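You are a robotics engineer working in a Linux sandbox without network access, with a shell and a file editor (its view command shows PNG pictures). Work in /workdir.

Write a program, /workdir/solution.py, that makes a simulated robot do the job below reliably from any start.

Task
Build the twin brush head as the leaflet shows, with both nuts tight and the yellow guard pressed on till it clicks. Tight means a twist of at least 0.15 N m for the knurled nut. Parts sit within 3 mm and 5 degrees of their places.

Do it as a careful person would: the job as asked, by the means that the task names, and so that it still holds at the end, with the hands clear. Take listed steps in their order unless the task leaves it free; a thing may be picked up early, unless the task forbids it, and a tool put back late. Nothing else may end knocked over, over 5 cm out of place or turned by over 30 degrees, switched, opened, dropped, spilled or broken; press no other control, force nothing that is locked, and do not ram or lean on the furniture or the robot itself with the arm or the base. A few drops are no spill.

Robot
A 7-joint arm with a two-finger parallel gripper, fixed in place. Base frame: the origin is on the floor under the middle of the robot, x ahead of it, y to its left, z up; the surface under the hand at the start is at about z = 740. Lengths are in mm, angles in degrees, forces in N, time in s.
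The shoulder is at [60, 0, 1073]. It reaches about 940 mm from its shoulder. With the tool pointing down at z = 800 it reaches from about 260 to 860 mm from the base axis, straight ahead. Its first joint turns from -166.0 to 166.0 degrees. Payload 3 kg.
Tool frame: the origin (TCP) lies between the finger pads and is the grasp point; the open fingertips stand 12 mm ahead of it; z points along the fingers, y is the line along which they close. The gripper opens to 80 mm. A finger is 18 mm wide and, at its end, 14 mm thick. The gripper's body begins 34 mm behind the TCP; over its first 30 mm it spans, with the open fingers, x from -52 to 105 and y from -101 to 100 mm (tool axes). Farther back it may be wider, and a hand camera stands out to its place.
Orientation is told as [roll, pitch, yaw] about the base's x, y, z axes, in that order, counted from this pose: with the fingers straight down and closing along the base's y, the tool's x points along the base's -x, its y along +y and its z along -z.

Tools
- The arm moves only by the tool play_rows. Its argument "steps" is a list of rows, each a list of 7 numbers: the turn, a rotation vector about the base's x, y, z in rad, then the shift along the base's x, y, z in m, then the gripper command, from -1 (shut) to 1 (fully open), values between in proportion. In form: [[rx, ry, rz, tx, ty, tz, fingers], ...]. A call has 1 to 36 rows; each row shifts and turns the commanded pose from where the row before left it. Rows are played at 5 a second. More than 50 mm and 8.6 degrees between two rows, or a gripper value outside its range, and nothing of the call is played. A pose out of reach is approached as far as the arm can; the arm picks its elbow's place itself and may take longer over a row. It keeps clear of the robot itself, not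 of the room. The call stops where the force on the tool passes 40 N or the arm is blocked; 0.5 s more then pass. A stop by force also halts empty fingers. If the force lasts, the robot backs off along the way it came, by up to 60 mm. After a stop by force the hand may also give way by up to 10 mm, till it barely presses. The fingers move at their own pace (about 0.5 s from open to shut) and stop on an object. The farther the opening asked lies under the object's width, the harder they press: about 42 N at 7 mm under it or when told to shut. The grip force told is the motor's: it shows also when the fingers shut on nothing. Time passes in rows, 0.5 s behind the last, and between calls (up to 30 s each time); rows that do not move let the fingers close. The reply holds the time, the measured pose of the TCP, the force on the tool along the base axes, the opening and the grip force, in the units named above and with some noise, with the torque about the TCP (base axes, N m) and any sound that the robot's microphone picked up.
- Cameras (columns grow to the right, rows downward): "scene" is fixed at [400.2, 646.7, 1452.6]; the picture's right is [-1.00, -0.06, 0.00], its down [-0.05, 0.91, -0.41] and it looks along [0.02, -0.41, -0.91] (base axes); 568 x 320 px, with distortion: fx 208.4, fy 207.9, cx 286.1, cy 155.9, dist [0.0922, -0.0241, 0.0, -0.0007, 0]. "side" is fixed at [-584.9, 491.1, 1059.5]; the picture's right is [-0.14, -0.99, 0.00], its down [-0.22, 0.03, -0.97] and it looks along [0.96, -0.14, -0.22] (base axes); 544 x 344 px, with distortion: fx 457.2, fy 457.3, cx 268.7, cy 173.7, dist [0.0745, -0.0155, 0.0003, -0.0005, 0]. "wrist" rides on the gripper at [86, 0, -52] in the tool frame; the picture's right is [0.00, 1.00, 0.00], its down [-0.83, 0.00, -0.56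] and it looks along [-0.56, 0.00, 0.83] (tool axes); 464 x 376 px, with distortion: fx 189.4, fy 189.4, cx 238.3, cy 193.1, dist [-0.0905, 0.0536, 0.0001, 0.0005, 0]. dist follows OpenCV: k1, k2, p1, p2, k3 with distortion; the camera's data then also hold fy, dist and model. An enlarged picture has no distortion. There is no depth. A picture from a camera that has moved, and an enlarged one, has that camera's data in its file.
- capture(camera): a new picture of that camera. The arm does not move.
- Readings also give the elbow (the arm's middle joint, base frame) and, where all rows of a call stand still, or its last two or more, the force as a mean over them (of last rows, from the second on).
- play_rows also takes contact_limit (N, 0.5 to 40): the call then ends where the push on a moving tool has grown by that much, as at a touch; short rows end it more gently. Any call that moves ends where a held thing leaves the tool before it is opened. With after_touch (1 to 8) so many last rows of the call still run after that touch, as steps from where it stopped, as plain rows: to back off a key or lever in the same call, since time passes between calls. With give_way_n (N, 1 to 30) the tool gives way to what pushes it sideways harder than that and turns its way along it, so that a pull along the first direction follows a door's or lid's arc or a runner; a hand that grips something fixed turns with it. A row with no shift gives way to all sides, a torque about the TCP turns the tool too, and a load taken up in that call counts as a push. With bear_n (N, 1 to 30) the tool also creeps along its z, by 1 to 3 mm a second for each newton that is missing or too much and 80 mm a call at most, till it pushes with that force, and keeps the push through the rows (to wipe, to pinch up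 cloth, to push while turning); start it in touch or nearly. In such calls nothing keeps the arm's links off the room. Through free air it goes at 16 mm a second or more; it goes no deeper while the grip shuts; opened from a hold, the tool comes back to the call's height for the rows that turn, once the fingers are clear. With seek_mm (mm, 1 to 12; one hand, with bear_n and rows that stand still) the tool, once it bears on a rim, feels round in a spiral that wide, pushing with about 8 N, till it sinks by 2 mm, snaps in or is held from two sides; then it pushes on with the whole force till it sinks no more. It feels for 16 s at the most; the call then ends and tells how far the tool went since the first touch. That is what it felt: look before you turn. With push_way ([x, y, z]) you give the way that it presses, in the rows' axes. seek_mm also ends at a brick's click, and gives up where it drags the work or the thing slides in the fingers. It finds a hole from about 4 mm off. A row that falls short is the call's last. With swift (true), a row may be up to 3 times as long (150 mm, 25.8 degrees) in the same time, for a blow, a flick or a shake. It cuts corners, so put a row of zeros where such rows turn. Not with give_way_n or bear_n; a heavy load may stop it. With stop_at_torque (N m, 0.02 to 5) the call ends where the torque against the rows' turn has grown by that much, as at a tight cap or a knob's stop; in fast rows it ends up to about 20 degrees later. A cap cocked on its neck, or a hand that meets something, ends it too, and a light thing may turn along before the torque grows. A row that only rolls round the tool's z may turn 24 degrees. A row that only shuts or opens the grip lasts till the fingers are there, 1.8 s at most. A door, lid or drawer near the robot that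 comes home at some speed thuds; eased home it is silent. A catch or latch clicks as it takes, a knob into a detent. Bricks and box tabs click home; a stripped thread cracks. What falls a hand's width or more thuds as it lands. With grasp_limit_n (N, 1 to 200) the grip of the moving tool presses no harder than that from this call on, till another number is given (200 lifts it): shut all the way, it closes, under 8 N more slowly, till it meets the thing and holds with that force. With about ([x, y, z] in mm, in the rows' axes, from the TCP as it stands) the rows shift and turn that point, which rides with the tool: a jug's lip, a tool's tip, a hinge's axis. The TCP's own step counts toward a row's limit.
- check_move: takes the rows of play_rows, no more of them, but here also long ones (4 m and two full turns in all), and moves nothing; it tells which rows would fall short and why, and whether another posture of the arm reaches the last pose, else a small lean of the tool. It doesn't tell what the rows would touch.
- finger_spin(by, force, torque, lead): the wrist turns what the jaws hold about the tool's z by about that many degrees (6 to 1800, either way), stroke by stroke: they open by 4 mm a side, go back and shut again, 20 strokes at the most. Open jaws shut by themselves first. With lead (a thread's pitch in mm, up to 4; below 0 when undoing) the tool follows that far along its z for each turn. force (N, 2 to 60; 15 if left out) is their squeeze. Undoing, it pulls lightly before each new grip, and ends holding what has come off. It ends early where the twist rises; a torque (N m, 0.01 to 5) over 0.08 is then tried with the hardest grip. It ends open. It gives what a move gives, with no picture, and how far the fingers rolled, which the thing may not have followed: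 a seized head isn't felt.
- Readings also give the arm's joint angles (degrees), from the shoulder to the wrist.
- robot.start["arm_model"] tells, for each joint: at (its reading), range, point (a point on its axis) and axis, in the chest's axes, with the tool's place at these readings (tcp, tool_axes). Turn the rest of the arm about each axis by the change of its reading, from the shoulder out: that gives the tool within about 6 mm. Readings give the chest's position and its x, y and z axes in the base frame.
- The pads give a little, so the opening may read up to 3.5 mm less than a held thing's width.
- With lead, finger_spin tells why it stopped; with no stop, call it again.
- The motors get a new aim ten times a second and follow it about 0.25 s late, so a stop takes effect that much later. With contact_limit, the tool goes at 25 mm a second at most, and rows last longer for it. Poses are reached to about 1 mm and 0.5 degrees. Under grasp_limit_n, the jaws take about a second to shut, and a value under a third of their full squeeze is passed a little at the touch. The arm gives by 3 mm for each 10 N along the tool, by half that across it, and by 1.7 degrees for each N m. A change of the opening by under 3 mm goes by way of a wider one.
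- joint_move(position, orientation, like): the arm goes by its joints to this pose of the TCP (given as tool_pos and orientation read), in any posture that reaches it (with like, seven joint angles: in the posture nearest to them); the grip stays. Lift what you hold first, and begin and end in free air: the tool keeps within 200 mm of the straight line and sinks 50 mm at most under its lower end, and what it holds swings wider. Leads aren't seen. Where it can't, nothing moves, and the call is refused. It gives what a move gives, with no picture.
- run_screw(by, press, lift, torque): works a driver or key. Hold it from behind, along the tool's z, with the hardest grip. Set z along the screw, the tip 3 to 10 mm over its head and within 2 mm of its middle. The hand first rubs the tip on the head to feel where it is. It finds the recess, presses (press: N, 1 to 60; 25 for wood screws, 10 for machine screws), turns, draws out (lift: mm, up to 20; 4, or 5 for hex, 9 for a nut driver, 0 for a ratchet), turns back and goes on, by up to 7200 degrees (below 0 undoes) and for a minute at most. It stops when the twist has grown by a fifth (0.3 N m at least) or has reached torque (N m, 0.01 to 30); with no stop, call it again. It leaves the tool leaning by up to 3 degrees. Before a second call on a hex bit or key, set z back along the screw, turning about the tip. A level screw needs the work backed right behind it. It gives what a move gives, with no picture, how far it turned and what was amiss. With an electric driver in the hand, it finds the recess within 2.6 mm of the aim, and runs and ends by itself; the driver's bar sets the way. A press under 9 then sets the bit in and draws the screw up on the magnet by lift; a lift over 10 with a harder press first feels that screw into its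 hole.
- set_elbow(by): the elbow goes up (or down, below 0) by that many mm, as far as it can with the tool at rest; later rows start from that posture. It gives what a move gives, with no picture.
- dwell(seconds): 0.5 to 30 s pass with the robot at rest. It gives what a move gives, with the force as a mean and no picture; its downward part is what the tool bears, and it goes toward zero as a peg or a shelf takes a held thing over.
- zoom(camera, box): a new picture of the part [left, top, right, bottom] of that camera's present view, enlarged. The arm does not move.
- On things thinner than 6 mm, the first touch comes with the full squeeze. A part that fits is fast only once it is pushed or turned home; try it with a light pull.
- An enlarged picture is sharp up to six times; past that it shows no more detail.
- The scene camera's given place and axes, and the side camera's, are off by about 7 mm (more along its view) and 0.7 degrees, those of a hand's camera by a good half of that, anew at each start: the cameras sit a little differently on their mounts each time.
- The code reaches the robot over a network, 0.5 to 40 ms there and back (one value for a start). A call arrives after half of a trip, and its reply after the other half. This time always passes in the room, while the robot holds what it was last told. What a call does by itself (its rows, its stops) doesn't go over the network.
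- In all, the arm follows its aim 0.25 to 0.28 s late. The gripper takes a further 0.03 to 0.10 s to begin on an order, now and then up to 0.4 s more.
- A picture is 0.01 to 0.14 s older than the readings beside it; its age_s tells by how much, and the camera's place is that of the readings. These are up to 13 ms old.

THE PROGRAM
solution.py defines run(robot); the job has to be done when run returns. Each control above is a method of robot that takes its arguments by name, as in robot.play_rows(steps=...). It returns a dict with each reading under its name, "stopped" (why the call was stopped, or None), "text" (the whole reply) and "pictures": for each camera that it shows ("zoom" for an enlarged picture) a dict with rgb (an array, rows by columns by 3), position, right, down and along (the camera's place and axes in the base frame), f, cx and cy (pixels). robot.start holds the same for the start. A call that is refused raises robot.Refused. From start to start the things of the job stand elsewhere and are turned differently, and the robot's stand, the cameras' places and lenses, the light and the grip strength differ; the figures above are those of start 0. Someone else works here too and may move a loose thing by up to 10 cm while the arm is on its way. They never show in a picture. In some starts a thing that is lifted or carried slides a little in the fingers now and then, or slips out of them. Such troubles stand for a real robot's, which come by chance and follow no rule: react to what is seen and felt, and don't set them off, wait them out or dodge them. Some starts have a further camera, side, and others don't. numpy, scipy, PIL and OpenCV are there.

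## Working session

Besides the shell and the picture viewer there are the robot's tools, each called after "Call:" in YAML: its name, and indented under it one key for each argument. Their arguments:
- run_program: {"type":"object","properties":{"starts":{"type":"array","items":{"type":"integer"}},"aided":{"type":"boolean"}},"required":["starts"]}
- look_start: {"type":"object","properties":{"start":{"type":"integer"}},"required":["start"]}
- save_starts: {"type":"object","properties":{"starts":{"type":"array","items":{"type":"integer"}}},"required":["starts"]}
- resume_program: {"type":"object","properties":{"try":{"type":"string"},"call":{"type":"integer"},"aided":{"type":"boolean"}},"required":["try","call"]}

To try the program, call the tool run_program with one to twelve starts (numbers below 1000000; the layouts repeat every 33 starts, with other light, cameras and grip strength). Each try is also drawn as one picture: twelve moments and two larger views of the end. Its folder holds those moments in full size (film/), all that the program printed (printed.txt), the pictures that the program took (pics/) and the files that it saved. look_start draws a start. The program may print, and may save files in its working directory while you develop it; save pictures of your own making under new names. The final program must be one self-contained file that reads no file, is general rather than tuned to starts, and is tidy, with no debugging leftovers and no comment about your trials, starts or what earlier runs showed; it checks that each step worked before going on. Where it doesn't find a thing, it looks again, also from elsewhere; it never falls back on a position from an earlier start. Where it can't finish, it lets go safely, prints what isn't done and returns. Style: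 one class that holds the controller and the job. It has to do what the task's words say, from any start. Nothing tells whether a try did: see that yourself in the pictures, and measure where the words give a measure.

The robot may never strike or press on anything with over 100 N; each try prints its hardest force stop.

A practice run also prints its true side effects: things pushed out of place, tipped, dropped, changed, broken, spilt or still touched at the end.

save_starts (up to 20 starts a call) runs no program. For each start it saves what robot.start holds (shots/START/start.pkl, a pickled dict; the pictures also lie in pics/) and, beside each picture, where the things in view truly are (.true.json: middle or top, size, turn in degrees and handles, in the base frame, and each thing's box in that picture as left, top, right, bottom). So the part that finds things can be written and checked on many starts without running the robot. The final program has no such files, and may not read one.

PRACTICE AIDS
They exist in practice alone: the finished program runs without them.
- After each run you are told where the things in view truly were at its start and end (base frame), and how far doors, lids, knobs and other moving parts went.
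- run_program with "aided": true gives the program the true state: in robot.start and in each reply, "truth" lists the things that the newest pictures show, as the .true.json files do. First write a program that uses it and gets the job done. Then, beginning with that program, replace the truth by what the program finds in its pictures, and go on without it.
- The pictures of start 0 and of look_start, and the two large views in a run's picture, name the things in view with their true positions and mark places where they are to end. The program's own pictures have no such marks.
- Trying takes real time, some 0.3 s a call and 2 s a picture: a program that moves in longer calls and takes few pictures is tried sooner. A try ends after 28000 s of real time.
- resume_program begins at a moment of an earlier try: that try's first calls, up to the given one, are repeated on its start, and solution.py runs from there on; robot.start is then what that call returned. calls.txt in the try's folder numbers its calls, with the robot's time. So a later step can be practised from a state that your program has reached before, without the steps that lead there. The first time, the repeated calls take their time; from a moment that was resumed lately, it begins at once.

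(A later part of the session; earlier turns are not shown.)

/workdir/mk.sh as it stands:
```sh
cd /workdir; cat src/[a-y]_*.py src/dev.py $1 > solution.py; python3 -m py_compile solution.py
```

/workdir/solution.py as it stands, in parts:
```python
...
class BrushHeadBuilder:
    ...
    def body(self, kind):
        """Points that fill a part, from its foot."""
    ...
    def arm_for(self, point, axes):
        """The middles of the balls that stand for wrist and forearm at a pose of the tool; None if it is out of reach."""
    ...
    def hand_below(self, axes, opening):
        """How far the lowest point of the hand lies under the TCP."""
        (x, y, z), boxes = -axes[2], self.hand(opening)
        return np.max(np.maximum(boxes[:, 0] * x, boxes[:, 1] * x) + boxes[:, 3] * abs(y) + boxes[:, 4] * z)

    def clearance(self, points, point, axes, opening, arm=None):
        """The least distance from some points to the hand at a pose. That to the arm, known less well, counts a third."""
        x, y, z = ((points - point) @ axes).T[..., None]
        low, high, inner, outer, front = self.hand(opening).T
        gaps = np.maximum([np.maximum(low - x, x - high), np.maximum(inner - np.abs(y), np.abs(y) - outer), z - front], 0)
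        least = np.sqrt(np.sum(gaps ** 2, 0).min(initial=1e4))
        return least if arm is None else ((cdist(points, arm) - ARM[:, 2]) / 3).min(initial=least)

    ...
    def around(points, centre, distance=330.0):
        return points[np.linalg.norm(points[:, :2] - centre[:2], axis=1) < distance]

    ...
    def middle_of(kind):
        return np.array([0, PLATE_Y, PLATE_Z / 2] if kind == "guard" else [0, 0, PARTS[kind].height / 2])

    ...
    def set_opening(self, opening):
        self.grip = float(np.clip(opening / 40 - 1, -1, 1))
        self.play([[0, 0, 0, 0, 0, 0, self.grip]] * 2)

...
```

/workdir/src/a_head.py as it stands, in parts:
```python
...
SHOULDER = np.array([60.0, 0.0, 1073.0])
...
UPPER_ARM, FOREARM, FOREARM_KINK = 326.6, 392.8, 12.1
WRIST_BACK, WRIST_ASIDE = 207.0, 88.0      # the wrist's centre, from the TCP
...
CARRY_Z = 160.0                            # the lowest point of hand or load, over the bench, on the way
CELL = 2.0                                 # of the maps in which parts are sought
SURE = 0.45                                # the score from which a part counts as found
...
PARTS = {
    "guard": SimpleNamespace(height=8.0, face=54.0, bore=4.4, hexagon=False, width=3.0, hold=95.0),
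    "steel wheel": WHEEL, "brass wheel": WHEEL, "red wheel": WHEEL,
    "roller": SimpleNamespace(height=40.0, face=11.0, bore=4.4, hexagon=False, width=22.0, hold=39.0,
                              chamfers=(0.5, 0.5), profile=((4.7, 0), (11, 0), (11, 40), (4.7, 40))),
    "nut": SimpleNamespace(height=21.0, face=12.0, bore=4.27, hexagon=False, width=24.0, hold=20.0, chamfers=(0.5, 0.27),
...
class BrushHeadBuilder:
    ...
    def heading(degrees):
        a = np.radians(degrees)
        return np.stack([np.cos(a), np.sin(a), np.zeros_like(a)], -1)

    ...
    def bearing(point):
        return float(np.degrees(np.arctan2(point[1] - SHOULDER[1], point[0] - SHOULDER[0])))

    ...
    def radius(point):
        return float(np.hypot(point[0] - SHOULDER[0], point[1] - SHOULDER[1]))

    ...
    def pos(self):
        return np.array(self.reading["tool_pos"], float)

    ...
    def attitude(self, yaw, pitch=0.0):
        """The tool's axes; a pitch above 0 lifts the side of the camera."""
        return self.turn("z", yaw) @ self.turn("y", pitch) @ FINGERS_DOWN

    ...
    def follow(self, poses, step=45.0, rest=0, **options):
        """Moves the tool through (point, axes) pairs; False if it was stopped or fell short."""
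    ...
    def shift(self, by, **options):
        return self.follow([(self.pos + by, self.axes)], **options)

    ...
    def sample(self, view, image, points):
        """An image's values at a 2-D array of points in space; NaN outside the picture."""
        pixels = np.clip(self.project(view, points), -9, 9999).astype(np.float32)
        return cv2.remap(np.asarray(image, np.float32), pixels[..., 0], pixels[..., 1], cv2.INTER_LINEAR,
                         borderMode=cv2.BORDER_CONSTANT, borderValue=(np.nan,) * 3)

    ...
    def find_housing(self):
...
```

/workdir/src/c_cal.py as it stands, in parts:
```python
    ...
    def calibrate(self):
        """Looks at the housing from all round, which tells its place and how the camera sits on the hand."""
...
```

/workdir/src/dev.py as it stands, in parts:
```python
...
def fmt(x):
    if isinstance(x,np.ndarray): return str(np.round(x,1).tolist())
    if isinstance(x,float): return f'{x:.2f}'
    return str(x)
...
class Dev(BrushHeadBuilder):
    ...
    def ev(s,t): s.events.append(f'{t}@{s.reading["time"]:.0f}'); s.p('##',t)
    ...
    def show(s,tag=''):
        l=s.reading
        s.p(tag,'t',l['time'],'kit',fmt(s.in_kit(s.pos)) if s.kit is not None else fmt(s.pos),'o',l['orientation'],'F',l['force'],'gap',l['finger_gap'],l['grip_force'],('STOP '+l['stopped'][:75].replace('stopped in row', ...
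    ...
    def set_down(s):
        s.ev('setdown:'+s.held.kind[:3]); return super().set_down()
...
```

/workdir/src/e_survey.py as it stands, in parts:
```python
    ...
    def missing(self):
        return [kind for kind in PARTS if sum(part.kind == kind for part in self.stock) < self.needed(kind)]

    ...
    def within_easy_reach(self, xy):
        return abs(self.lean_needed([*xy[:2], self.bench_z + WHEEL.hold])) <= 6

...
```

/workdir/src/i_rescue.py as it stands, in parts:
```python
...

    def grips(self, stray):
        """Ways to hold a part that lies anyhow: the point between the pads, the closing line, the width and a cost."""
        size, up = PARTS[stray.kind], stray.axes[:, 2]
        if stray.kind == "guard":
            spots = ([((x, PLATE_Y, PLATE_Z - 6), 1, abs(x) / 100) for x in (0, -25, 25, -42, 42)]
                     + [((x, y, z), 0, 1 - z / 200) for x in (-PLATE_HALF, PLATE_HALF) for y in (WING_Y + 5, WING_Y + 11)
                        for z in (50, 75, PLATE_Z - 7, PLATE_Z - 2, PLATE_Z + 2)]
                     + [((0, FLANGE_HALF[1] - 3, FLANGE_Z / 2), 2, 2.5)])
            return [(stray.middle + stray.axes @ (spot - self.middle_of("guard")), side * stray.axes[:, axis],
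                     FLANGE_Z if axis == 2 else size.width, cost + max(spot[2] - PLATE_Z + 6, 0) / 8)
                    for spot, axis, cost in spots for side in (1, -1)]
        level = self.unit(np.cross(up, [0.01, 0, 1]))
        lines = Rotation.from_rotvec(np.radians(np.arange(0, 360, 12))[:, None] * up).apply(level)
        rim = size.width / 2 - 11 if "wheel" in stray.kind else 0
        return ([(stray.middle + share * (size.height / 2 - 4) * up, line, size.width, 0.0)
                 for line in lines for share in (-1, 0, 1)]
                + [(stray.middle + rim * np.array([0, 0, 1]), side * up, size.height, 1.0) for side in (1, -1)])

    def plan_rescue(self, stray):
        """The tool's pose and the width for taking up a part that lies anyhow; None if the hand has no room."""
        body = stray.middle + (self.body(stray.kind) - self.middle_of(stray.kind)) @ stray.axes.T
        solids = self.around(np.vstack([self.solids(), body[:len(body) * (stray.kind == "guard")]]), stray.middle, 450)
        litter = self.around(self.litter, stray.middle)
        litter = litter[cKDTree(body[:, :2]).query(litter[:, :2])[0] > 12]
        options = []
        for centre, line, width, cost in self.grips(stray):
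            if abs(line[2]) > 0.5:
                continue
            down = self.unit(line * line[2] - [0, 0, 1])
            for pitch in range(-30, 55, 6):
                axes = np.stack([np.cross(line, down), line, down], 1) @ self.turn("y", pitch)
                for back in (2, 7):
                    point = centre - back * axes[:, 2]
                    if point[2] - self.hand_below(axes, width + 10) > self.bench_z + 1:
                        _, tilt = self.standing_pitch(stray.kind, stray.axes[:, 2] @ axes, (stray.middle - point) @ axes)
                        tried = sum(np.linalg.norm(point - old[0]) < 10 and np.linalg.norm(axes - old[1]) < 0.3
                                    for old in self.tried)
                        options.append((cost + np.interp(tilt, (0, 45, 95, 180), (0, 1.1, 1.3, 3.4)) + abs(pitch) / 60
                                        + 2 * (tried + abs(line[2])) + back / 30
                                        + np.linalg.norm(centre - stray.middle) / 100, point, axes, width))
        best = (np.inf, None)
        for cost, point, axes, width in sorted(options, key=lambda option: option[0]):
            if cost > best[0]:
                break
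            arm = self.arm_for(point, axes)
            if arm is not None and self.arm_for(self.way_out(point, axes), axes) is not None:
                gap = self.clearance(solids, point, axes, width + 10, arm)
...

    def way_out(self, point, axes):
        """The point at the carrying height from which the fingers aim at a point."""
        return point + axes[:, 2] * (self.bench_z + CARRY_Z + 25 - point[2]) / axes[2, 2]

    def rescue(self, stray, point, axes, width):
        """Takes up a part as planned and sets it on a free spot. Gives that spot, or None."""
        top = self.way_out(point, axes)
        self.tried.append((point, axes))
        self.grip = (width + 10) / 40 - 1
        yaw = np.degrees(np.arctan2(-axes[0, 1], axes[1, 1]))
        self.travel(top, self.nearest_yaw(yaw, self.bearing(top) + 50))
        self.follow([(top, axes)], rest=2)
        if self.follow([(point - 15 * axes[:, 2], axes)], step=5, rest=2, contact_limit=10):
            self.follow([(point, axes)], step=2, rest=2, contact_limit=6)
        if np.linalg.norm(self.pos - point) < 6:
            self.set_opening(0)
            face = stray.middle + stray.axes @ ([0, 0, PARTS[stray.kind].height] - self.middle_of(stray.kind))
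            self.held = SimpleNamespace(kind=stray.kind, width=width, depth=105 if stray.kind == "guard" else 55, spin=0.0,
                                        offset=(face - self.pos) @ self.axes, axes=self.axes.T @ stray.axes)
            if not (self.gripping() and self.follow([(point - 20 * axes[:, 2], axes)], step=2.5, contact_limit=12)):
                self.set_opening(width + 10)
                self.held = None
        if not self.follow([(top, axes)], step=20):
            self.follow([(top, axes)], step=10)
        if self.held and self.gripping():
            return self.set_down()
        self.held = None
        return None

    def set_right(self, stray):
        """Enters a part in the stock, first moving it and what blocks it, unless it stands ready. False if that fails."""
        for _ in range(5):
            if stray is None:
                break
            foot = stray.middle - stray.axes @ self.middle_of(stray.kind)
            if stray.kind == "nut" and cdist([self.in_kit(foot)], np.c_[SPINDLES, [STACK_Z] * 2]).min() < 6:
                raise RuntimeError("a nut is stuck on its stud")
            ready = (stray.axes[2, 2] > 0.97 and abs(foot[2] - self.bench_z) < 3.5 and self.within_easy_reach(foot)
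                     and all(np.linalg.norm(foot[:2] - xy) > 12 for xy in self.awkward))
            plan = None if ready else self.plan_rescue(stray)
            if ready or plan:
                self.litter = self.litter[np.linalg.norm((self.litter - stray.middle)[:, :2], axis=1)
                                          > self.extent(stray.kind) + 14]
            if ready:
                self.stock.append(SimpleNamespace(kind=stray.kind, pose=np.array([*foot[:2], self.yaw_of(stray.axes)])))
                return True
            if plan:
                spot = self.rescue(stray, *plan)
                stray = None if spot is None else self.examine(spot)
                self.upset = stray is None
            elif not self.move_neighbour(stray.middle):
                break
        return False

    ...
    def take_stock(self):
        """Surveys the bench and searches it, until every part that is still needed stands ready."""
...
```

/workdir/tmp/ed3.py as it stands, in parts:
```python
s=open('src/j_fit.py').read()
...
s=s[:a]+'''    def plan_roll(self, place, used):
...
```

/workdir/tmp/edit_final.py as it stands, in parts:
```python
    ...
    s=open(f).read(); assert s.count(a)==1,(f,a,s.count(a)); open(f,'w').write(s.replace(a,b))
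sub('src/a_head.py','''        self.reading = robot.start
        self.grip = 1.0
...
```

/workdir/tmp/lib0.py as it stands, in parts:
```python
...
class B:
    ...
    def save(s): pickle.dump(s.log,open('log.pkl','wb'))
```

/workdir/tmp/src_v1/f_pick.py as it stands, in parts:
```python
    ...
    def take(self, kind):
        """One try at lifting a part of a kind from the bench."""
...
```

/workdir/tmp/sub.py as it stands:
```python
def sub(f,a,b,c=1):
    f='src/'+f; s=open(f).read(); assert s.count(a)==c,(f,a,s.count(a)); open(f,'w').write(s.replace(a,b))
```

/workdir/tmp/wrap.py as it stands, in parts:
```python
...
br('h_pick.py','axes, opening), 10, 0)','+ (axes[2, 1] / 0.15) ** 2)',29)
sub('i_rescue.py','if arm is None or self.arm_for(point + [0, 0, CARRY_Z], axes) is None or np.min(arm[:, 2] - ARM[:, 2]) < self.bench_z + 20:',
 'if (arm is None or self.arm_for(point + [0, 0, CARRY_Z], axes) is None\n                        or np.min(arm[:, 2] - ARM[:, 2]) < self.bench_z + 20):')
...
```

```bash
cd /workdir && cat src/e_survey.py; cat tmp/lastpics.py; cat tmp/drops.py
```

```text
    # ------------------------------------------------------------------ the bench

    def likeness(self, view, kind, points):
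        """For each cell of a grid on the bench, how much a view looks as if such a part stood there (0 to 1)."""
        part, grey = PARTS[kind], self.grey(view)
        paint = {"steel wheel": grey * self.ramp(view.light, -0.5, -0.25),
                 "brass wheel": self.yellow(view),
                 "red wheel": self.red(view),
                 "collar": grey * self.ramp(view.light, 0.15, -0.25),
                 "nut": grey * self.ramp(view.light, -0.4, -0.05),
                 "roller": grey * self.ramp(view.light, 0.0, 0.25)}[kind]
        layers = self.sample(view, np.dstack([paint, grey, view.light, self.bare(view)]), points + [0, 0, part.height])
        paint, grey, light, bare = np.moveaxis(np.nan_to_num(layers), 2, 0)
        away = np.hypot(*self.grid((0, 0), part.width / 2 + 8, CELL, 0)[..., :2].T)

        def band(layer, inner, outer):
            kernel = ((away >= inner) & (away <= outer)).astype(np.float32)
            return cv2.filter2D(np.ascontiguousarray(layer), -1, kernel / kernel.sum())

        face = (part.bore + 1.3, part.face - 0.7)
        alone = band(bare, part.width / 2 + 3, part.width / 2 + 8)
        score = ((self.ramp(alone, 0.35, 0.8) if kind in ("collar", "nut") else self.ramp(alone, 0.1, 0.5))
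                 * self.ramp(band(light, *face) - band(light, 0, part.bore - 1), 0.0, 0.3 if kind == "collar" else 0.7))
        if "wheel" in kind:
            return (score * band(paint, 14, 20.5) ** 2 * band(grey, *face)
                    * self.ramp(band(light, 14, 20.5) - band(light, 23.5, 27), 0.0, 0.2))
        return score * band(paint, *face) ** 2 * (1 - 0.3 * band(paint, part.face + 1.5, part.face + 4.5))

    def look_down_on(self, target):
        """A wide picture of the bench round a point, from as nearly above it as the arm reaches."""
        bearing = self.bearing(target)
        distance = np.clip(self.radius(target) + 55, 420, 700)
        pitch = 16 - np.degrees(np.arctan2(min(self.radius(target), 850) + 68 - distance, 320))
        point = SHOULDER + distance * self.heading(bearing)
        self.travel([point[0], point[1], self.bench_z + 255], bearing, float(np.clip(pitch, -12, 25)), rest=2)
        return self.enlarged()

    def parts_in(self, views, points):
        """The round parts that two or more views agree on, those with the most support from all views first."""
        found, parts = [], []
        for kind in list(PARTS)[1:]:
            scores = np.sort([self.likeness(view, kind, points) for view in views], 0)
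            score = np.sqrt(np.maximum(scores[-1] * scores[-2], 0))
            peaks = (score > 0.2) & (score == cv2.dilate(score, np.ones((11, 11))))
            found += [SimpleNamespace(kind=kind, pose=np.array([x, y, 0]), score=value, support=support)
                      for value, support, (x, y, _) in zip(score[peaks], scores.sum(0)[peaks], points[peaks])]
        for part in sorted(found, key=lambda part: -part.support):
            if all(np.linalg.norm(part.pose - other.pose) > (PARTS[part.kind].width + PARTS[other.kind].width) / 2 - 4
                   for other in parts):
                parts.append(part)
        return parts

    def guard_points(self):
        """Points on the guard's plate, wings and flange."""
        wall = ([[x, PLATE_Y] for x in np.linspace(-PLATE_HALF, PLATE_HALF, 9)]
                + [[x, y] for x in (-PLATE_HALF, PLATE_HALF) for y in (WING_Y + 12, WING_Y + 1.5)])
        return np.array([[*xy, z] for xy in wall for z in (FLANGE_Z - 2, 50, PLATE_Z - 2)]
                        + [[x, FLANGE_HALF[1] - 1.5, FLANGE_Z - 2] for x in np.linspace(-50, 50, 9)])

    def guard_pose(self, views, near, reach):
        probes = [(self.yellow, self.guard_points(), 1.0)]
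        pose, _ = self.match(views, probes, near, reach, 2, np.arange(0, 360, 3))
        return self.match(views, probes, pose, 5, 1, pose[2] + np.arange(-4, 4.1, 1))

    def guard_in(self, views, points):
        points = points[::2, ::2] + [0, 0, 50]
        seen = self.seen(views, self.deep_yellow, points)
        heap = cv2.GaussianBlur(seen.min(0).filled(0) * np.minimum(seen.count(0), 2), (0, 0), 6)
        pose, score = self.guard_pose(views, points[np.unravel_index(heap.argmax(), heap.shape)], 90)
        return [SimpleNamespace(kind="guard", pose=pose, score=max(self.ramp(score, 0.9, 1.0), 0.4))] if score > 0.4 else []

    def needed(self, kind):
        return sum(place.kind == kind for place in self.places()[len(self.fitted):])

    def missing(self):
        return [kind for kind in PARTS if sum(part.kind == kind for part in self.stock) < self.needed(kind)]

    @staticmethod
    def extent(kind):
        return 70.0 if kind == "guard" else PARTS[kind].width / 2

    def covered(self, points, parts, margin):
        """Which points lie over the housing or over one of some parts."""
        over = np.all(np.abs(self.in_kit(points)[..., :2] - [0, -4]) < np.array([80, 63]) + margin, -1)
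        for part in parts:
            plan = cKDTree(self.placed(part.pose, self.body(part.kind))[:, :2])
            over |= np.isfinite(plan.query(points[..., :2], distance_upper_bound=margin + 12 * (part.kind == "guard"))[0])
        return over

    def within_easy_reach(self, xy):
        return abs(self.lean_needed([*xy[:2], self.bench_z + WHEEL.hold])) <= 6

    def leaflet_in(self, points, things):
        """Points on the slope of the leaflet, taken to be the largest thing behind the housing."""
        cells = self.in_kit(points)
        _, labels, stats, _ = cv2.connectedComponentsWithStats((things & (cells[..., 1] > 140)).astype(np.uint8))
        if stats[1:, 4].max(initial=0) < 500:
            return np.zeros((0, 3))
        cells = cells[labels == 1 + stats[1:, 4].argmax()]
        foot = np.percentile(cells[:, 1], 1)
        left, right = np.percentile(cells[cells[:, 1] < foot + 40, 0], (0.5, 99.5))
        sheet = self.filled((left, 0, 0), (right, 0, LEAFLET_TOP), 8)
        sheet[:, 1] = foot + LEAFLET_LEDGE + sheet[:, 2] / LEAFLET_SLOPE
        return self.placed(self.kit, sheet)

    def survey(self):
        """Looks the bench over and keeps in the stock the parts that stand where they stood.

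        Notes what else is on the bench and where there is room. Gives the spots that deserve a closer look.
        """
        nudge = 60 * self.heading(np.array(137.0 * self.misses))[:2] * (self.misses > 0)
        self.upset, origin = False, self.pos
        columns = range(-340, 500, 195)
        targets = [(x, y) for y, way in ((-200, 1), (-45, -1), (110, 1)) for x in columns[::way]]
        views = [self.look_down_on(self.placed(self.kit, [*(nudge + target), 0])) for target in targets]
        if self.clutter is None:
            self.map_centre = self.placed(self.kit, [40, -75, 0])
        points = self.grid(self.map_centre, 620, CELL, 0)
        found = self.guard_in(views, points) + [part for part in self.parts_in(views, points)
                                                if np.abs(self.in_kit(part.pose)[:2]).max() > 70]
        points, cell = points[::2, ::2], 2 * CELL
        low, high = (self.seen(views, self.bare, points + [0, 0, z]) for z in (11, 50))
        things = (low.max(0).filled(0) < 0.5) | (low.count(0) < 2)
        if self.clutter is None:
            chosen = [part for kind in PARTS for part in [p for p in found if p.kind == kind][:self.needed(kind)]]
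            self.clutter = cv2.dilate((things & ~self.covered(points, chosen, 10)).astype(np.uint8), np.ones((3, 3))) > 0
            self.leaflet = self.leaflet_in(points, things & ~self.covered(points, chosen, 10) & (low.count(0) > 1))
            self.stock = [part for part in chosen if part.score > SURE]
        self.stock = [part for part in found if (part.score > SURE or part.kind != "guard") and any(
            old.kind == part.kind and np.linalg.norm((old.pose - part.pose)[:2]) < 6 for old in self.stock)]

        known = self.covered(points, self.stock, 8)
        depth = self.in_kit(points)[..., 1]
        others = things & ~known & (depth > np.percentile(depth[~things], 1))
        tall = others & (high.max(0).filled(1) < 0.5) & (high.count(0) > 1)
        tall &= np.isinf(cKDTree(self.leaflet[:, :2]).query(points[..., :2], distance_upper_bound=LEAFLET_LEDGE + 15)[0])
        self.litter = np.vstack([points[others & (low.count(0) > 1)] + [0, 0, 12]]
                                + [points[::2, ::2][tall[::2, ::2]] + [0, 0, z] for z in (40, 70)])
        clear = cv2.distanceTransform((~things | known).astype(np.uint8), cv2.DIST_L2, 5) * cell
        self.room = np.dstack([points[..., :2], clear])[::4, ::4][clear[::4, ::4] > 25]
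        return self.doubtful_spots(found, points, cell, others & ~self.clutter & (low.count(0) > 1), origin)

    def doubtful_spots(self, found, points, cell, new, origin):
        """Where a missing part may be: at finds that are not in the stock, at what is new in the map, on the housing."""
        unchanged = cKDTree(points[self.clutter][:, :2])
        doubts = [(part.score, self.placed(part.pose, [0, 0, 0])) for part in found
                  if all(part is not other for other in self.stock)
                  and (part.score > SURE or unchanged.query(part.pose[:2])[0] > cell)]
        new = cv2.morphologyEx(new.astype(np.uint8), cv2.MORPH_OPEN, np.ones((2, 2)))
        _, labels, stats, _ = cv2.connectedComponentsWithStats(new)
        doubts += [(min(area * cell ** 2 / 400, 0.6), points[labels == label].mean(0))
                   for label, area in enumerate(stats[:, 4]) if label]
        doubts.append((0.35, self.placed(self.kit, [0, 0, 0])))
        spots = []
        for _, spot in sorted(doubts, key=lambda doubt: np.linalg.norm((doubt[1] - origin)[:2]) / 1000 - doubt[0]):
            if 220 < self.radius(spot) < 900 and all(np.linalg.norm(spot - other) > 25 for other in spots):
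                spots.append(spot)
        return spots
import sys,glob,json,numpy as np,cv2
from PIL import Image
ims=[]
for f in sorted(glob.glob(sys.argv[1]+'/pics/*_zoom.png'))[-int(sys.argv[2]):]:
    im=cv2.resize(np.array(Image.open(f).convert('RGB')),(320,260),interpolation=cv2.INTER_AREA)
    cv2.putText(im,f[-12:-9],(5,25),0,0.8,(255,0,255),2); ims.append(im); print(f[-12:-9],json.load(open(f[:-3]+'json'))['position'])
while len(ims)%4: ims.append(np.zeros_like(ims[0]))
Image.fromarray(np.vstack([np.hstack(ims[i:i+4]) for i in range(0,len(ims),4)])).save('tmp/last.png')
import random
SEED=11; COUNT=2
class Drop(Dev):
    inject=None; stage=None
    def __init__(s,robot):
        super().__init__(robot)
        s.rnd=random.Random(int(np.abs(np.array(robot.start['pictures']['scene']['position'])*[1,7,13]).sum()*10)+SEED)
        s.plan=set(s.rnd.sample(range(12),COUNT-1)+[s.rnd.choice([12,13,14,15,16,16])])
    def fit(s,place):
        if len(s.fitted) in s.plan:
            r=s.rnd.random()
            s.inject=('carry',-s.rnd.choice([1,2,3,4])) if r<.35 else ('rise',s.rnd.uniform(.2,.9)) if r<.7 else ('carry',s.rnd.uniform(0,.6))
        super().fit(place)
    def play(s,rows,**o):
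        if s.inject is not None and s.held is not None and s.inject[0]==s.stage:
            k=s.inject[1]; k=max(0,len(rows)+k) if k<0 else min(len(rows)-1,int(k*len(rows)))
            w=(PARTS[s.held.kind].width+14)/40-1
            rows=[list(r) for r in rows]
            for r in rows[k:]: r[6]=w
            s.ev(f'DROP:{s.held.kind[:3]}'); s.p(s.inject); s.grip=w; s.inject=None
        return super().play(rows,**o)
    def rise(s,extra=0,rest=0):
        s.stage='rise'; super().rise(extra,rest); s.stage=None
    def carry(s,*a):
        s.stage='carry'; r=super().carry(*a); s.stage=None; return r
def run(robot):
    b=Drop(robot)
    try: b.build()
    finally: b.save()
```

```bash
cd /workdir && sed -n 88,99p runs/041_start843224/calls.txt | tr '\n' ';'; cat > tmp/where.py <<'E'
def run(robot):
    print('pos',robot.start['tool_pos'],robot.start['orientation'],robot.start['finger_gap'],robot.start['joint angles'])
    r=robot.capture(camera='wrist')
    for t in r.get('truth',[]):
        if 'steel' in str(t): print(str(t)[:200])
    robot.start['pictures']=r['pictures']
    b=BrushHeadBuilder(robot); b.grip=0.7
    b.follow([(b.pos-150*b.axes[:,2],b.axes)],step=20)
    br=b.bearing(b.pos)
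    for pitch in (36,42,47,52):
        axes=b.attitude(br+180,pitch)
        p=np.r_[(SHOULDER+840*b.heading(br))[:2],800]
        b.follow([(p,axes)],step=10,rest=2)
        ok=b.follow([(p+80*b.heading(br),axes)],step=2.5,rest=2)
        d=np.linalg.norm(b.pos-SHOULDER)
        print(pitch,ok,'r',round(b.radius(b.pos),1),'z',b.pos[2],'dist',round(d,1),b.reading['orientation'],b.reading['joint angles'],b.reading['force'],b.reading['stopped'], b.reading['text'][:200] if pitch==47 else '')
        b.follow([(p,axes)],step=5,rest=2)
E
bash mk.sh tmp/where.py
```

```text
88 165.6 s play_rows;89 165.6 s zoom;90 169.2 s play_rows;91 169.2 s zoom;92 171.5 s play_rows;93 173.0 s play_rows;94 180.5 s play_rows;95 182.8 s play_rows;96 184.2 s play_rows;97 185.9 s play_rows;98 188.3 s play_rows;99 193.9 s play_rows;
```

Call:
resume_program:
  try: "041_start843224"
  call: 95
  aided: true

```text
start 843224: the program ran to its end; ended at 229 s after 14 calls; force stops 0; side effects: none; picture: runs/042_start843224/film.png
truly, at the start (base frame, mm): steel wire wheel middle [272.0, 821.0, 747.0], turned 91.0 degrees; spacer collar middle [184.0, 498.0, 747.0], turned 89.0 degrees; steel wire wheel middle [350.0, 346.0, 747.0], turned -61.0 degrees; spacer collar middle [588.0, 347.0, 747.0], turned 14.0 degrees; brass wire wheel middle [94.0, 700.0, 747.0], turned -138.0 degrees; spacer collar middle [626.0, 453.0, 747.0], turned -81.0 degrees; brass wire wheel middle [180.0, 621.0, 747.0], turned -132.0 degrees; spacer collar middle [538.0, 206.0, 747.0], turned -124.0 degrees; red nylon wheel middle [129.0, 814.0, 747.0], turned 136.0 degrees; spacer collar middle [500.0, 453.0, 747.0], turned -141.0 degrees; red nylon wheel middle [378.0, 716.0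, 747.0], turned -100.0 degrees; spacer collar middle [318.0, 441.0, 747.0], turned 40.0 degrees; guide roller middle [467.0, 390.0, 760.0], turned 141.0 degrees; guide roller middle [551.0, 441.0, 760.0], turned -92.0 degrees; knurled nut middle [412.0, 214.0, 750.0], turned 39.0 degrees; knurled nut middle [507.0, 308.0, 750.0], turned -154.0 degrees
truly, at the end (base frame, mm): steel wire wheel middle [241.0, 868.0, 747.0], turned 96.0 degrees; spacer collar middle [184.0, 498.0, 747.0], turned 89.0 degrees; steel wire wheel middle [350.0, 346.0, 747.0], turned -61.0 degrees; spacer collar middle [588.0, 347.0, 747.0], turned 14.0 degrees; brass wire wheel middle [94.0, 700.0, 747.0], turned -138.0 degrees; spacer collar middle [626.0, 453.0, 747.0], turned -81.0 degrees; brass wire wheel middle [180.0, 621.0, 747.0], turned -132.0 degrees; spacer collar middle [538.0, 206.0, 747.0], turned -124.0 degrees; red nylon wheel middle [199.0, 725.0, 747.0], turned 94.0 degrees; spacer collar middle [500.0, 453.0, 747.0], turned -141.0 degrees; red nylon wheel middle [378.0, 716.0, 747.0], turned -100.0 degrees; spacer collar middle [318.0, 441.0, 747.0], turned 40.0 degrees; guide roller middle [467.0, 390.0, 760.0], turned 141.0 degrees; guide roller middle [551.0, 441.0, 760.0], turned -92.0 degrees; knurled nut middle [412.0, 214.0, 750.0], turned 39.0 degrees; knurled nut middle [507.0, 308.0, 750.0], turned -154.0 degrees
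pos [270.6, 819.8, 760.1] [-0.4, 18.2, -107.9] 67.1 [72.3, 79.0, 7.6, 41.8, -11.0, 41.5, -172.5]
{'name': 'steel wire wheel', 'centre': [242.0, 867.0, 749.0], 'size': [57.0, 58.0, 14.0], 'yaw': 97.0, 'tilt': 8, 'foot_top_z': [737.0, 762.0]}
{'name': 'steel wire wheel', 'centre': [350.0, 346.0, 747.0], 'size': [57.0, 58.0, 14.0], 'yaw': -61.0, 'tilt': 0, 'foot_top_z': [740.0, 754.0]}
36 False r 894.7 z 799.3 dist 935.7 [-0.2, 36.1, -104.5] [73.7, 88.4, 7.2, 26.3, -9.5, 29.5, -177.3] [-0.1, 0.6, -1.0] None 
42 False r 900.5 z 801.4 dist 940.6 [0.1, 42.0, -104.0] [74.4, 92.3, 5.4, 21.8, -7.1, 23.9, -178.4] [0.4, 0.2, -0.5] None 
47 False r 903.7 z 800.6 dist 943.9 [-0.1, 47.0, -104.6] [75.2, 91.1, 1.7, 26.8, -3.3, 15.1, -178.3] [-0.2, -0.4, 0.3] None time: 214.3
tool_pos: [282.2, 876.0, 800.6]
orientation: [-0.1, 47.0, -104.6]
force: [-0.2, -0.4, 0.3]
moment: [0.02, 0.0, -0.01]
finger_gap: 67.9
grip_force: 0.1
joint angles: [75.2, 91.1, 1.7, 26.8,
52 False r 903.5 z 800.9 dist 943.6 [0.3, 51.9, -103.8] [75.1, 94.9, 2.1, 22.7, -3.3, 10.5, -179.2] [1.0, 0.6, -1.4] None
```

```bash
cd /workdir && python3 - <<'E'
import sys; sys.path.insert(0,'tmp')
from sub import sub
sub('i_rescue.py','''    def grips(self, stray):
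''','''    # ------------------------------------------------------------------ fetching a part that lies anyhow

    def body_of(self, stray):
        return stray.middle + (self.body(stray.kind) - self.middle_of(stray.kind)) @ stray.axes.T

    def times_tried(self, point, axes):
        return sum(np.linalg.norm(point - old[0]) < 10 and np.linalg.norm(axes - old[1]) < 0.3 for old in self.tried)

    def grips(self, stray):
''')
sub('i_rescue.py','''        body = stray.middle + (self.body(stray.kind) - self.middle_of(stray.kind)) @ stray.axes.T
        solids =''','''        body = self.body_of(stray)
        solids =''')
sub('i_rescue.py','''                        tried = sum(np.linalg.norm(point - old[0]) < 10 and np.linalg.norm(axes - old[1]) < 0.3
                                    for old in self.tried)
''','')
sub('i_rescue.py','''+ 2 * (tried + abs(line[2])) + back / 30''','''+ 2 * (self.times_tried(point, axes) + abs(line[2])) + back / 30''')
sub('i_rescue.py','''    def way_out(self, point, axes):
''','''    def plan_stretch(self, stray):
        """The tool's pose and opening with which the arm, stretched out, pinches a far round part; None if it cannot."""
        bearing, distance = self.bearing(stray.middle), self.radius(stray.middle)
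        if stray.kind == "guard" or self.within_easy_reach(stray.middle):
            return None
        outward, opening = self.heading(bearing), np.ptp(self.body_of(stray) @ self.heading(bearing + 90)) + 14
        solids, plans = self.around(self.solids(), stray.middle, 450), []
        swept = np.vstack([solids + back * outward for back in np.linspace(0, SLIDE, 4)])
        for pitch in (24, 30, 36, 42, 47):
            axes = self.attitude(bearing + 180, pitch)
            height, wrist = self.bench_z + self.hand_below(axes, opening) + 1.5, axes @ [-WRIST_ASIDE, 0, -WRIST_BACK]
            reach = np.sqrt((UPPER_ARM + FOREARM) ** 2 - (height + wrist[2] - SHOULDER[2]) ** 2) - wrist @ outward
            short = max(distance - reach, 3)
            point = np.array([*(stray.middle - short * outward)[:2], height])
            arm = self.arm_for(point - 10 * outward, axes)
            if (short < 15 + PARTS[stray.kind].width / 4 and arm is not None and self.times_tried(point, axes) < 2
                    and self.clearance(swept, point, axes, opening, arm + 10 * outward) > 1):
                plans.append((short + pitch / 10, point, axes, opening))
        return min(plans, key=lambda plan: plan[0])[1:] if plans else None

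    def way_out(self, point, axes):
''')
sub('i_rescue.py','''    def rescue(self, stray, point, axes, width):
        """Takes up a part as planned and sets it on a free spot. Gives that spot, or None."""
        top = self.way_out(point, axes)
        self.tried.append((point, axes))
        self.grip = (width + 10) / 40 - 1
''','''    def reach_for(self, point, axes, opening):
        """Brings the open fingers to a pose along their own line; False if something is in the way."""
        top = self.way_out(point, axes)
        self.tried.append((point, axes))
        self.grip = opening / 40 - 1
''')
sub('i_rescue.py','''        if np.linalg.norm(self.pos - point) < 6:
            self.set_opening(0)
''','''        return np.linalg.norm(self.pos - point) < 6

    def back_out(self, point, axes):
        for step in (20, 10):
            if self.follow([(self.way_out(point, axes), axes)], step=step):
                break

    def draw_in(self, stray, point, axes, opening):
        """Pinches a far part as planned and slides it nearer over the bench. Gives the spot where it should then be."""
        spot = np.array([*stray.middle[:2], self.bench_z])
        if self.reach_for(point, axes, opening):
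            self.set_opening(0)
            if self.reading["finger_gap"] > 5:
                self.shift(-SLIDE * self.heading(self.bearing(point)), step=2.5, rest=2, contact_limit=8)
                spot[:2], point = (spot + self.pos - point)[:2], self.pos
            self.set_opening(opening)
        self.back_out(point, axes)
        return spot

    def rescue(self, stray, point, axes, width):
        """Takes up a part as planned and sets it on a free spot. Gives that spot, or None."""
        if self.reach_for(point, axes, width + 10):
            self.set_opening(0)
''')
sub('i_rescue.py','''        if not self.follow([(top, axes)], step=20):
            self.follow([(top, axes)], step=10)
''','''        self.back_out(point, axes)
''')
sub('i_rescue.py','''            if ready or plan:
''','''            stretch = None if ready or plan else self.plan_stretch(stray)
            if ready or plan or stretch:
''')
sub('i_rescue.py','''            if plan:
                spot = self.rescue(stray, *plan)
''','''            if plan or stretch:
                spot = self.rescue(stray, *plan) if plan else self.draw_in(stray, *stretch)
''')
sub('i_rescue.py','''unless it stands ready. False if that fails."""
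        for _ in range(5):''','''unless it stands ready. False if that fails."""
        for _ in range(6):''')
sub('a_head.py','''CELL = 2.0 ''','''SLIDE = 50.0                               # how far a part at the end of the reach is slid nearer
CELL = 2.0 ''')
sub('e_survey.py','220 < self.radius(spot) < 900','220 < self.radius(spot) < 930')
open('src/dev.py','a').write('''    def plan_stretch(s,stray):
        r=super().plan_stretch(stray)
        s.p('  plan_stretch',stray.kind,'r',round(s.radius(stray.middle),1),None if r is None else (round(s.radius(r[0]),1),fmt(r[0][2]-s.bench_z),'pitch',round(np.degrees(np.arcsin(r[1][2,0]))),fmt(r[2])))
        return r
    def reach_for(s,*a):
        r=super().reach_for(*a); s.show(f'  reached {r} r {s.radius(s.pos):.1f}'); return r
    def back_out(s,*a):
        s.show(f'  back out r {s.radius(s.pos):.1f}'); super().back_out(*a)
    def draw_in(s,stray,*plan):
        s.ev('draw:'+stray.kind[:3]); return super().draw_in(stray,*plan)
''')
E
bash mkfinal.sh && python3 tmp/chk.py; awk 'length>126' solution.py; ls tmp/*.py | tr '\n' ' '; ls runs/034_start488; grep -n "zoom" runs/041_start744886/calls.txt | awk '$2>395 && $2<445' | tr '\n' ';'; grep -n "zoom" runs/041_start843224/calls.txt | awk '$2>225 && $2<252' | tr '\n' ';'; tail -3 runs/034_start488/calls.txt; cat runs/034_start488/printed.txt | cut -c1-200
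```

```text
undefined set()
unused {'build', '__init__'}
undef names set()
unused globals set()
tmp/a1.py tmp/a2.py tmp/a3.py tmp/a4.py tmp/a5.py tmp/a6.py tmp/a7.py tmp/askew.py tmp/before_wrap.py tmp/cal.py tmp/cal21.py tmp/calstress.py tmp/chk.py tmp/drops.py tmp/e1.py tmp/e2.py tmp/e3.py tmp/e4.py tmp/e43.py tmp/e_cal.py tmp/ed1.py tmp/ed2.py tmp/ed3.py tmp/ed4.py tmp/ed5.py tmp/ed6.py tmp/edit_final.py tmp/ends.py tmp/ex.py tmp/far.py tmp/filmends.py tmp/final_034.py tmp/final_040.py tmp/final_a.py tmp/fits.py tmp/fk.py tmp/full.py tmp/geo.py tmp/grid.py tmp/hlist.py tmp/htest.py tmp/htest2.py tmp/hv.py tmp/lastpics.py tmp/lib0.py tmp/lm.py tmp/m1.py tmp/m2.py tmp/mont.py tmp/nutdrop.py tmp/off.py tmp/pins.py tmp/planroll.py tmp/prof.py tmp/rad.py tmp/reg.py tmp/s1.py tmp/s2.py tmp/s3.py tmp/s36.py tmp/s43.py tmp/se.py tmp/seatrot.py tmp/seatyaw.py tmp/solution_025.py tmp/stat.py tmp/sub.py tmp/sv.py tmp/sv2.py tmp/t1.py tmp/t10.py tmp/t11.py tmp/t12.py tmp/t2.py tmp/t3.py tmp/t5.py tmp/t6.py tmp/t7.py tmp/t8.py tmp/t9.py tmp/topturn.py tmp/tw.py tmp/v45.py tmp/where.py tmp/wrap.py tmp/x1.py tmp/x10.py tmp/x11.py tmp/x2.py tmp/x3.py tmp/x4.py tmp/x5.py tmp/x6.py tmp/x7.py tmp/x8.py tmp/x9.py tmp/yaws.py tmp/yaws2.py calls.txt
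film.png
printed.txt
solution.py
249:249 395.8 s zoom;251:251 412.1 s zoom;253:253 415.7 s zoom;255:255 419.2 s zoom;257:257 422.8 s zoom;260:260 434.4 s zoom;262:262 438.0 s zoom;264:264 441.6 s zoom;128:128 225.9 s zoom;130:130 227.9 s zoom;132:132 243.3 s zoom;134:134 246.8 s zoom;136:136 250.4 s zoom;622 1116.2 s play_rows
623 1116.2 s zoom
624 1118.2 s play_rows
Stopped: the collar of layer 6 on the left could not be fitted. Not done: the collar of layer 6 on the left, the red wheel of layer 6 on the right, the left nut, the right nut, the left roller, the ri
```

```bash
cd /workdir && cat > tmp/stretch.py <<'E'
import random
def run(robot):
    b=Dev(robot)
    rnd=random.Random(int(np.abs(np.array(robot.start['pictures']['scene']['position'])*[1,7,13]).sum()*10)+3)
    try:
        b.find_housing(); b.calibrate(); b.take_stock(); b.events=[]
        for kind in rnd.sample(['collar','collar','steel wheel','red wheel','brass wheel','nut','roller'],3):
            R=PARTS[kind].width/2
            tree=cKDTree(b.room[:,:2]); sol=b.solids(); good=[]
            for x,y,c in b.room:
                if 750<b.radius((x,y))<785:
                    br=b.bearing((x,y)); out=b.heading(br); axes=b.attitude(br+180,47)
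                    line=[np.r_[(SHOULDER+r*out)[:2],b.bench_z+17] for r in range(720,941,20)]
                    if tree.query(np.array(line)[3:,:2])[0].max()>14: continue
                    near=b.around(sol,line[4],400)
                    if cKDTree(near[:,:2]).query(np.array(line)[2:,:2])[0].min()<R+15: continue
                    if min(b.clearance(near,p,axes,12,b.arm_for(p,axes)) for p in line[:9])>2: good.append((x,y,c))
            if not good: b.ev('noroom'); break
            if not b.take(kind): b.take_stock(); continue
            room=b.room; b.room=np.array([rnd.choice(good)]*4)
            spot=b.set_down(); b.room=room
            if spot is None: b.take_stock(); continue
            br=b.bearing(spot); out=b.heading(br); axes=b.attitude(br+180,47)
            p=spot-(R+22)*out+[0,0,17]
            if b.reach_for(p,axes,12):
                want=rnd.uniform(878,904+R/2)
                b.shift((min(want-R-10,888)-b.radius(p))*out,step=2.5,rest=2)
            p=b.pos; b.shift(-8*out,step=2.5); b.back_out(p,axes); b.tried=[]
            def truth():
                T=[t for t in b.robot.capture(camera='scene').get('truth',[])+b.robot.capture(camera='wrist').get('truth',[]) if kind.split()[0] in t['name'] and abs(b.bearing(t['centre'])-br)<3]
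                return max([round(b.radius(t['centre'])) for t in T],default=0)
            b.ev(f'[{kind[:3]} r={truth()}')
            b.take_stock()
            b.ev(f'missing={b.missing()} r={truth()}]')
            if b.missing(): break
    except RuntimeError as e: print(e)
    finally:
        b.events=[e.split('@')[0] for e in b.events]; b.save()
E
bash mk.sh tmp/stretch.py
```

```text
(no output)
```

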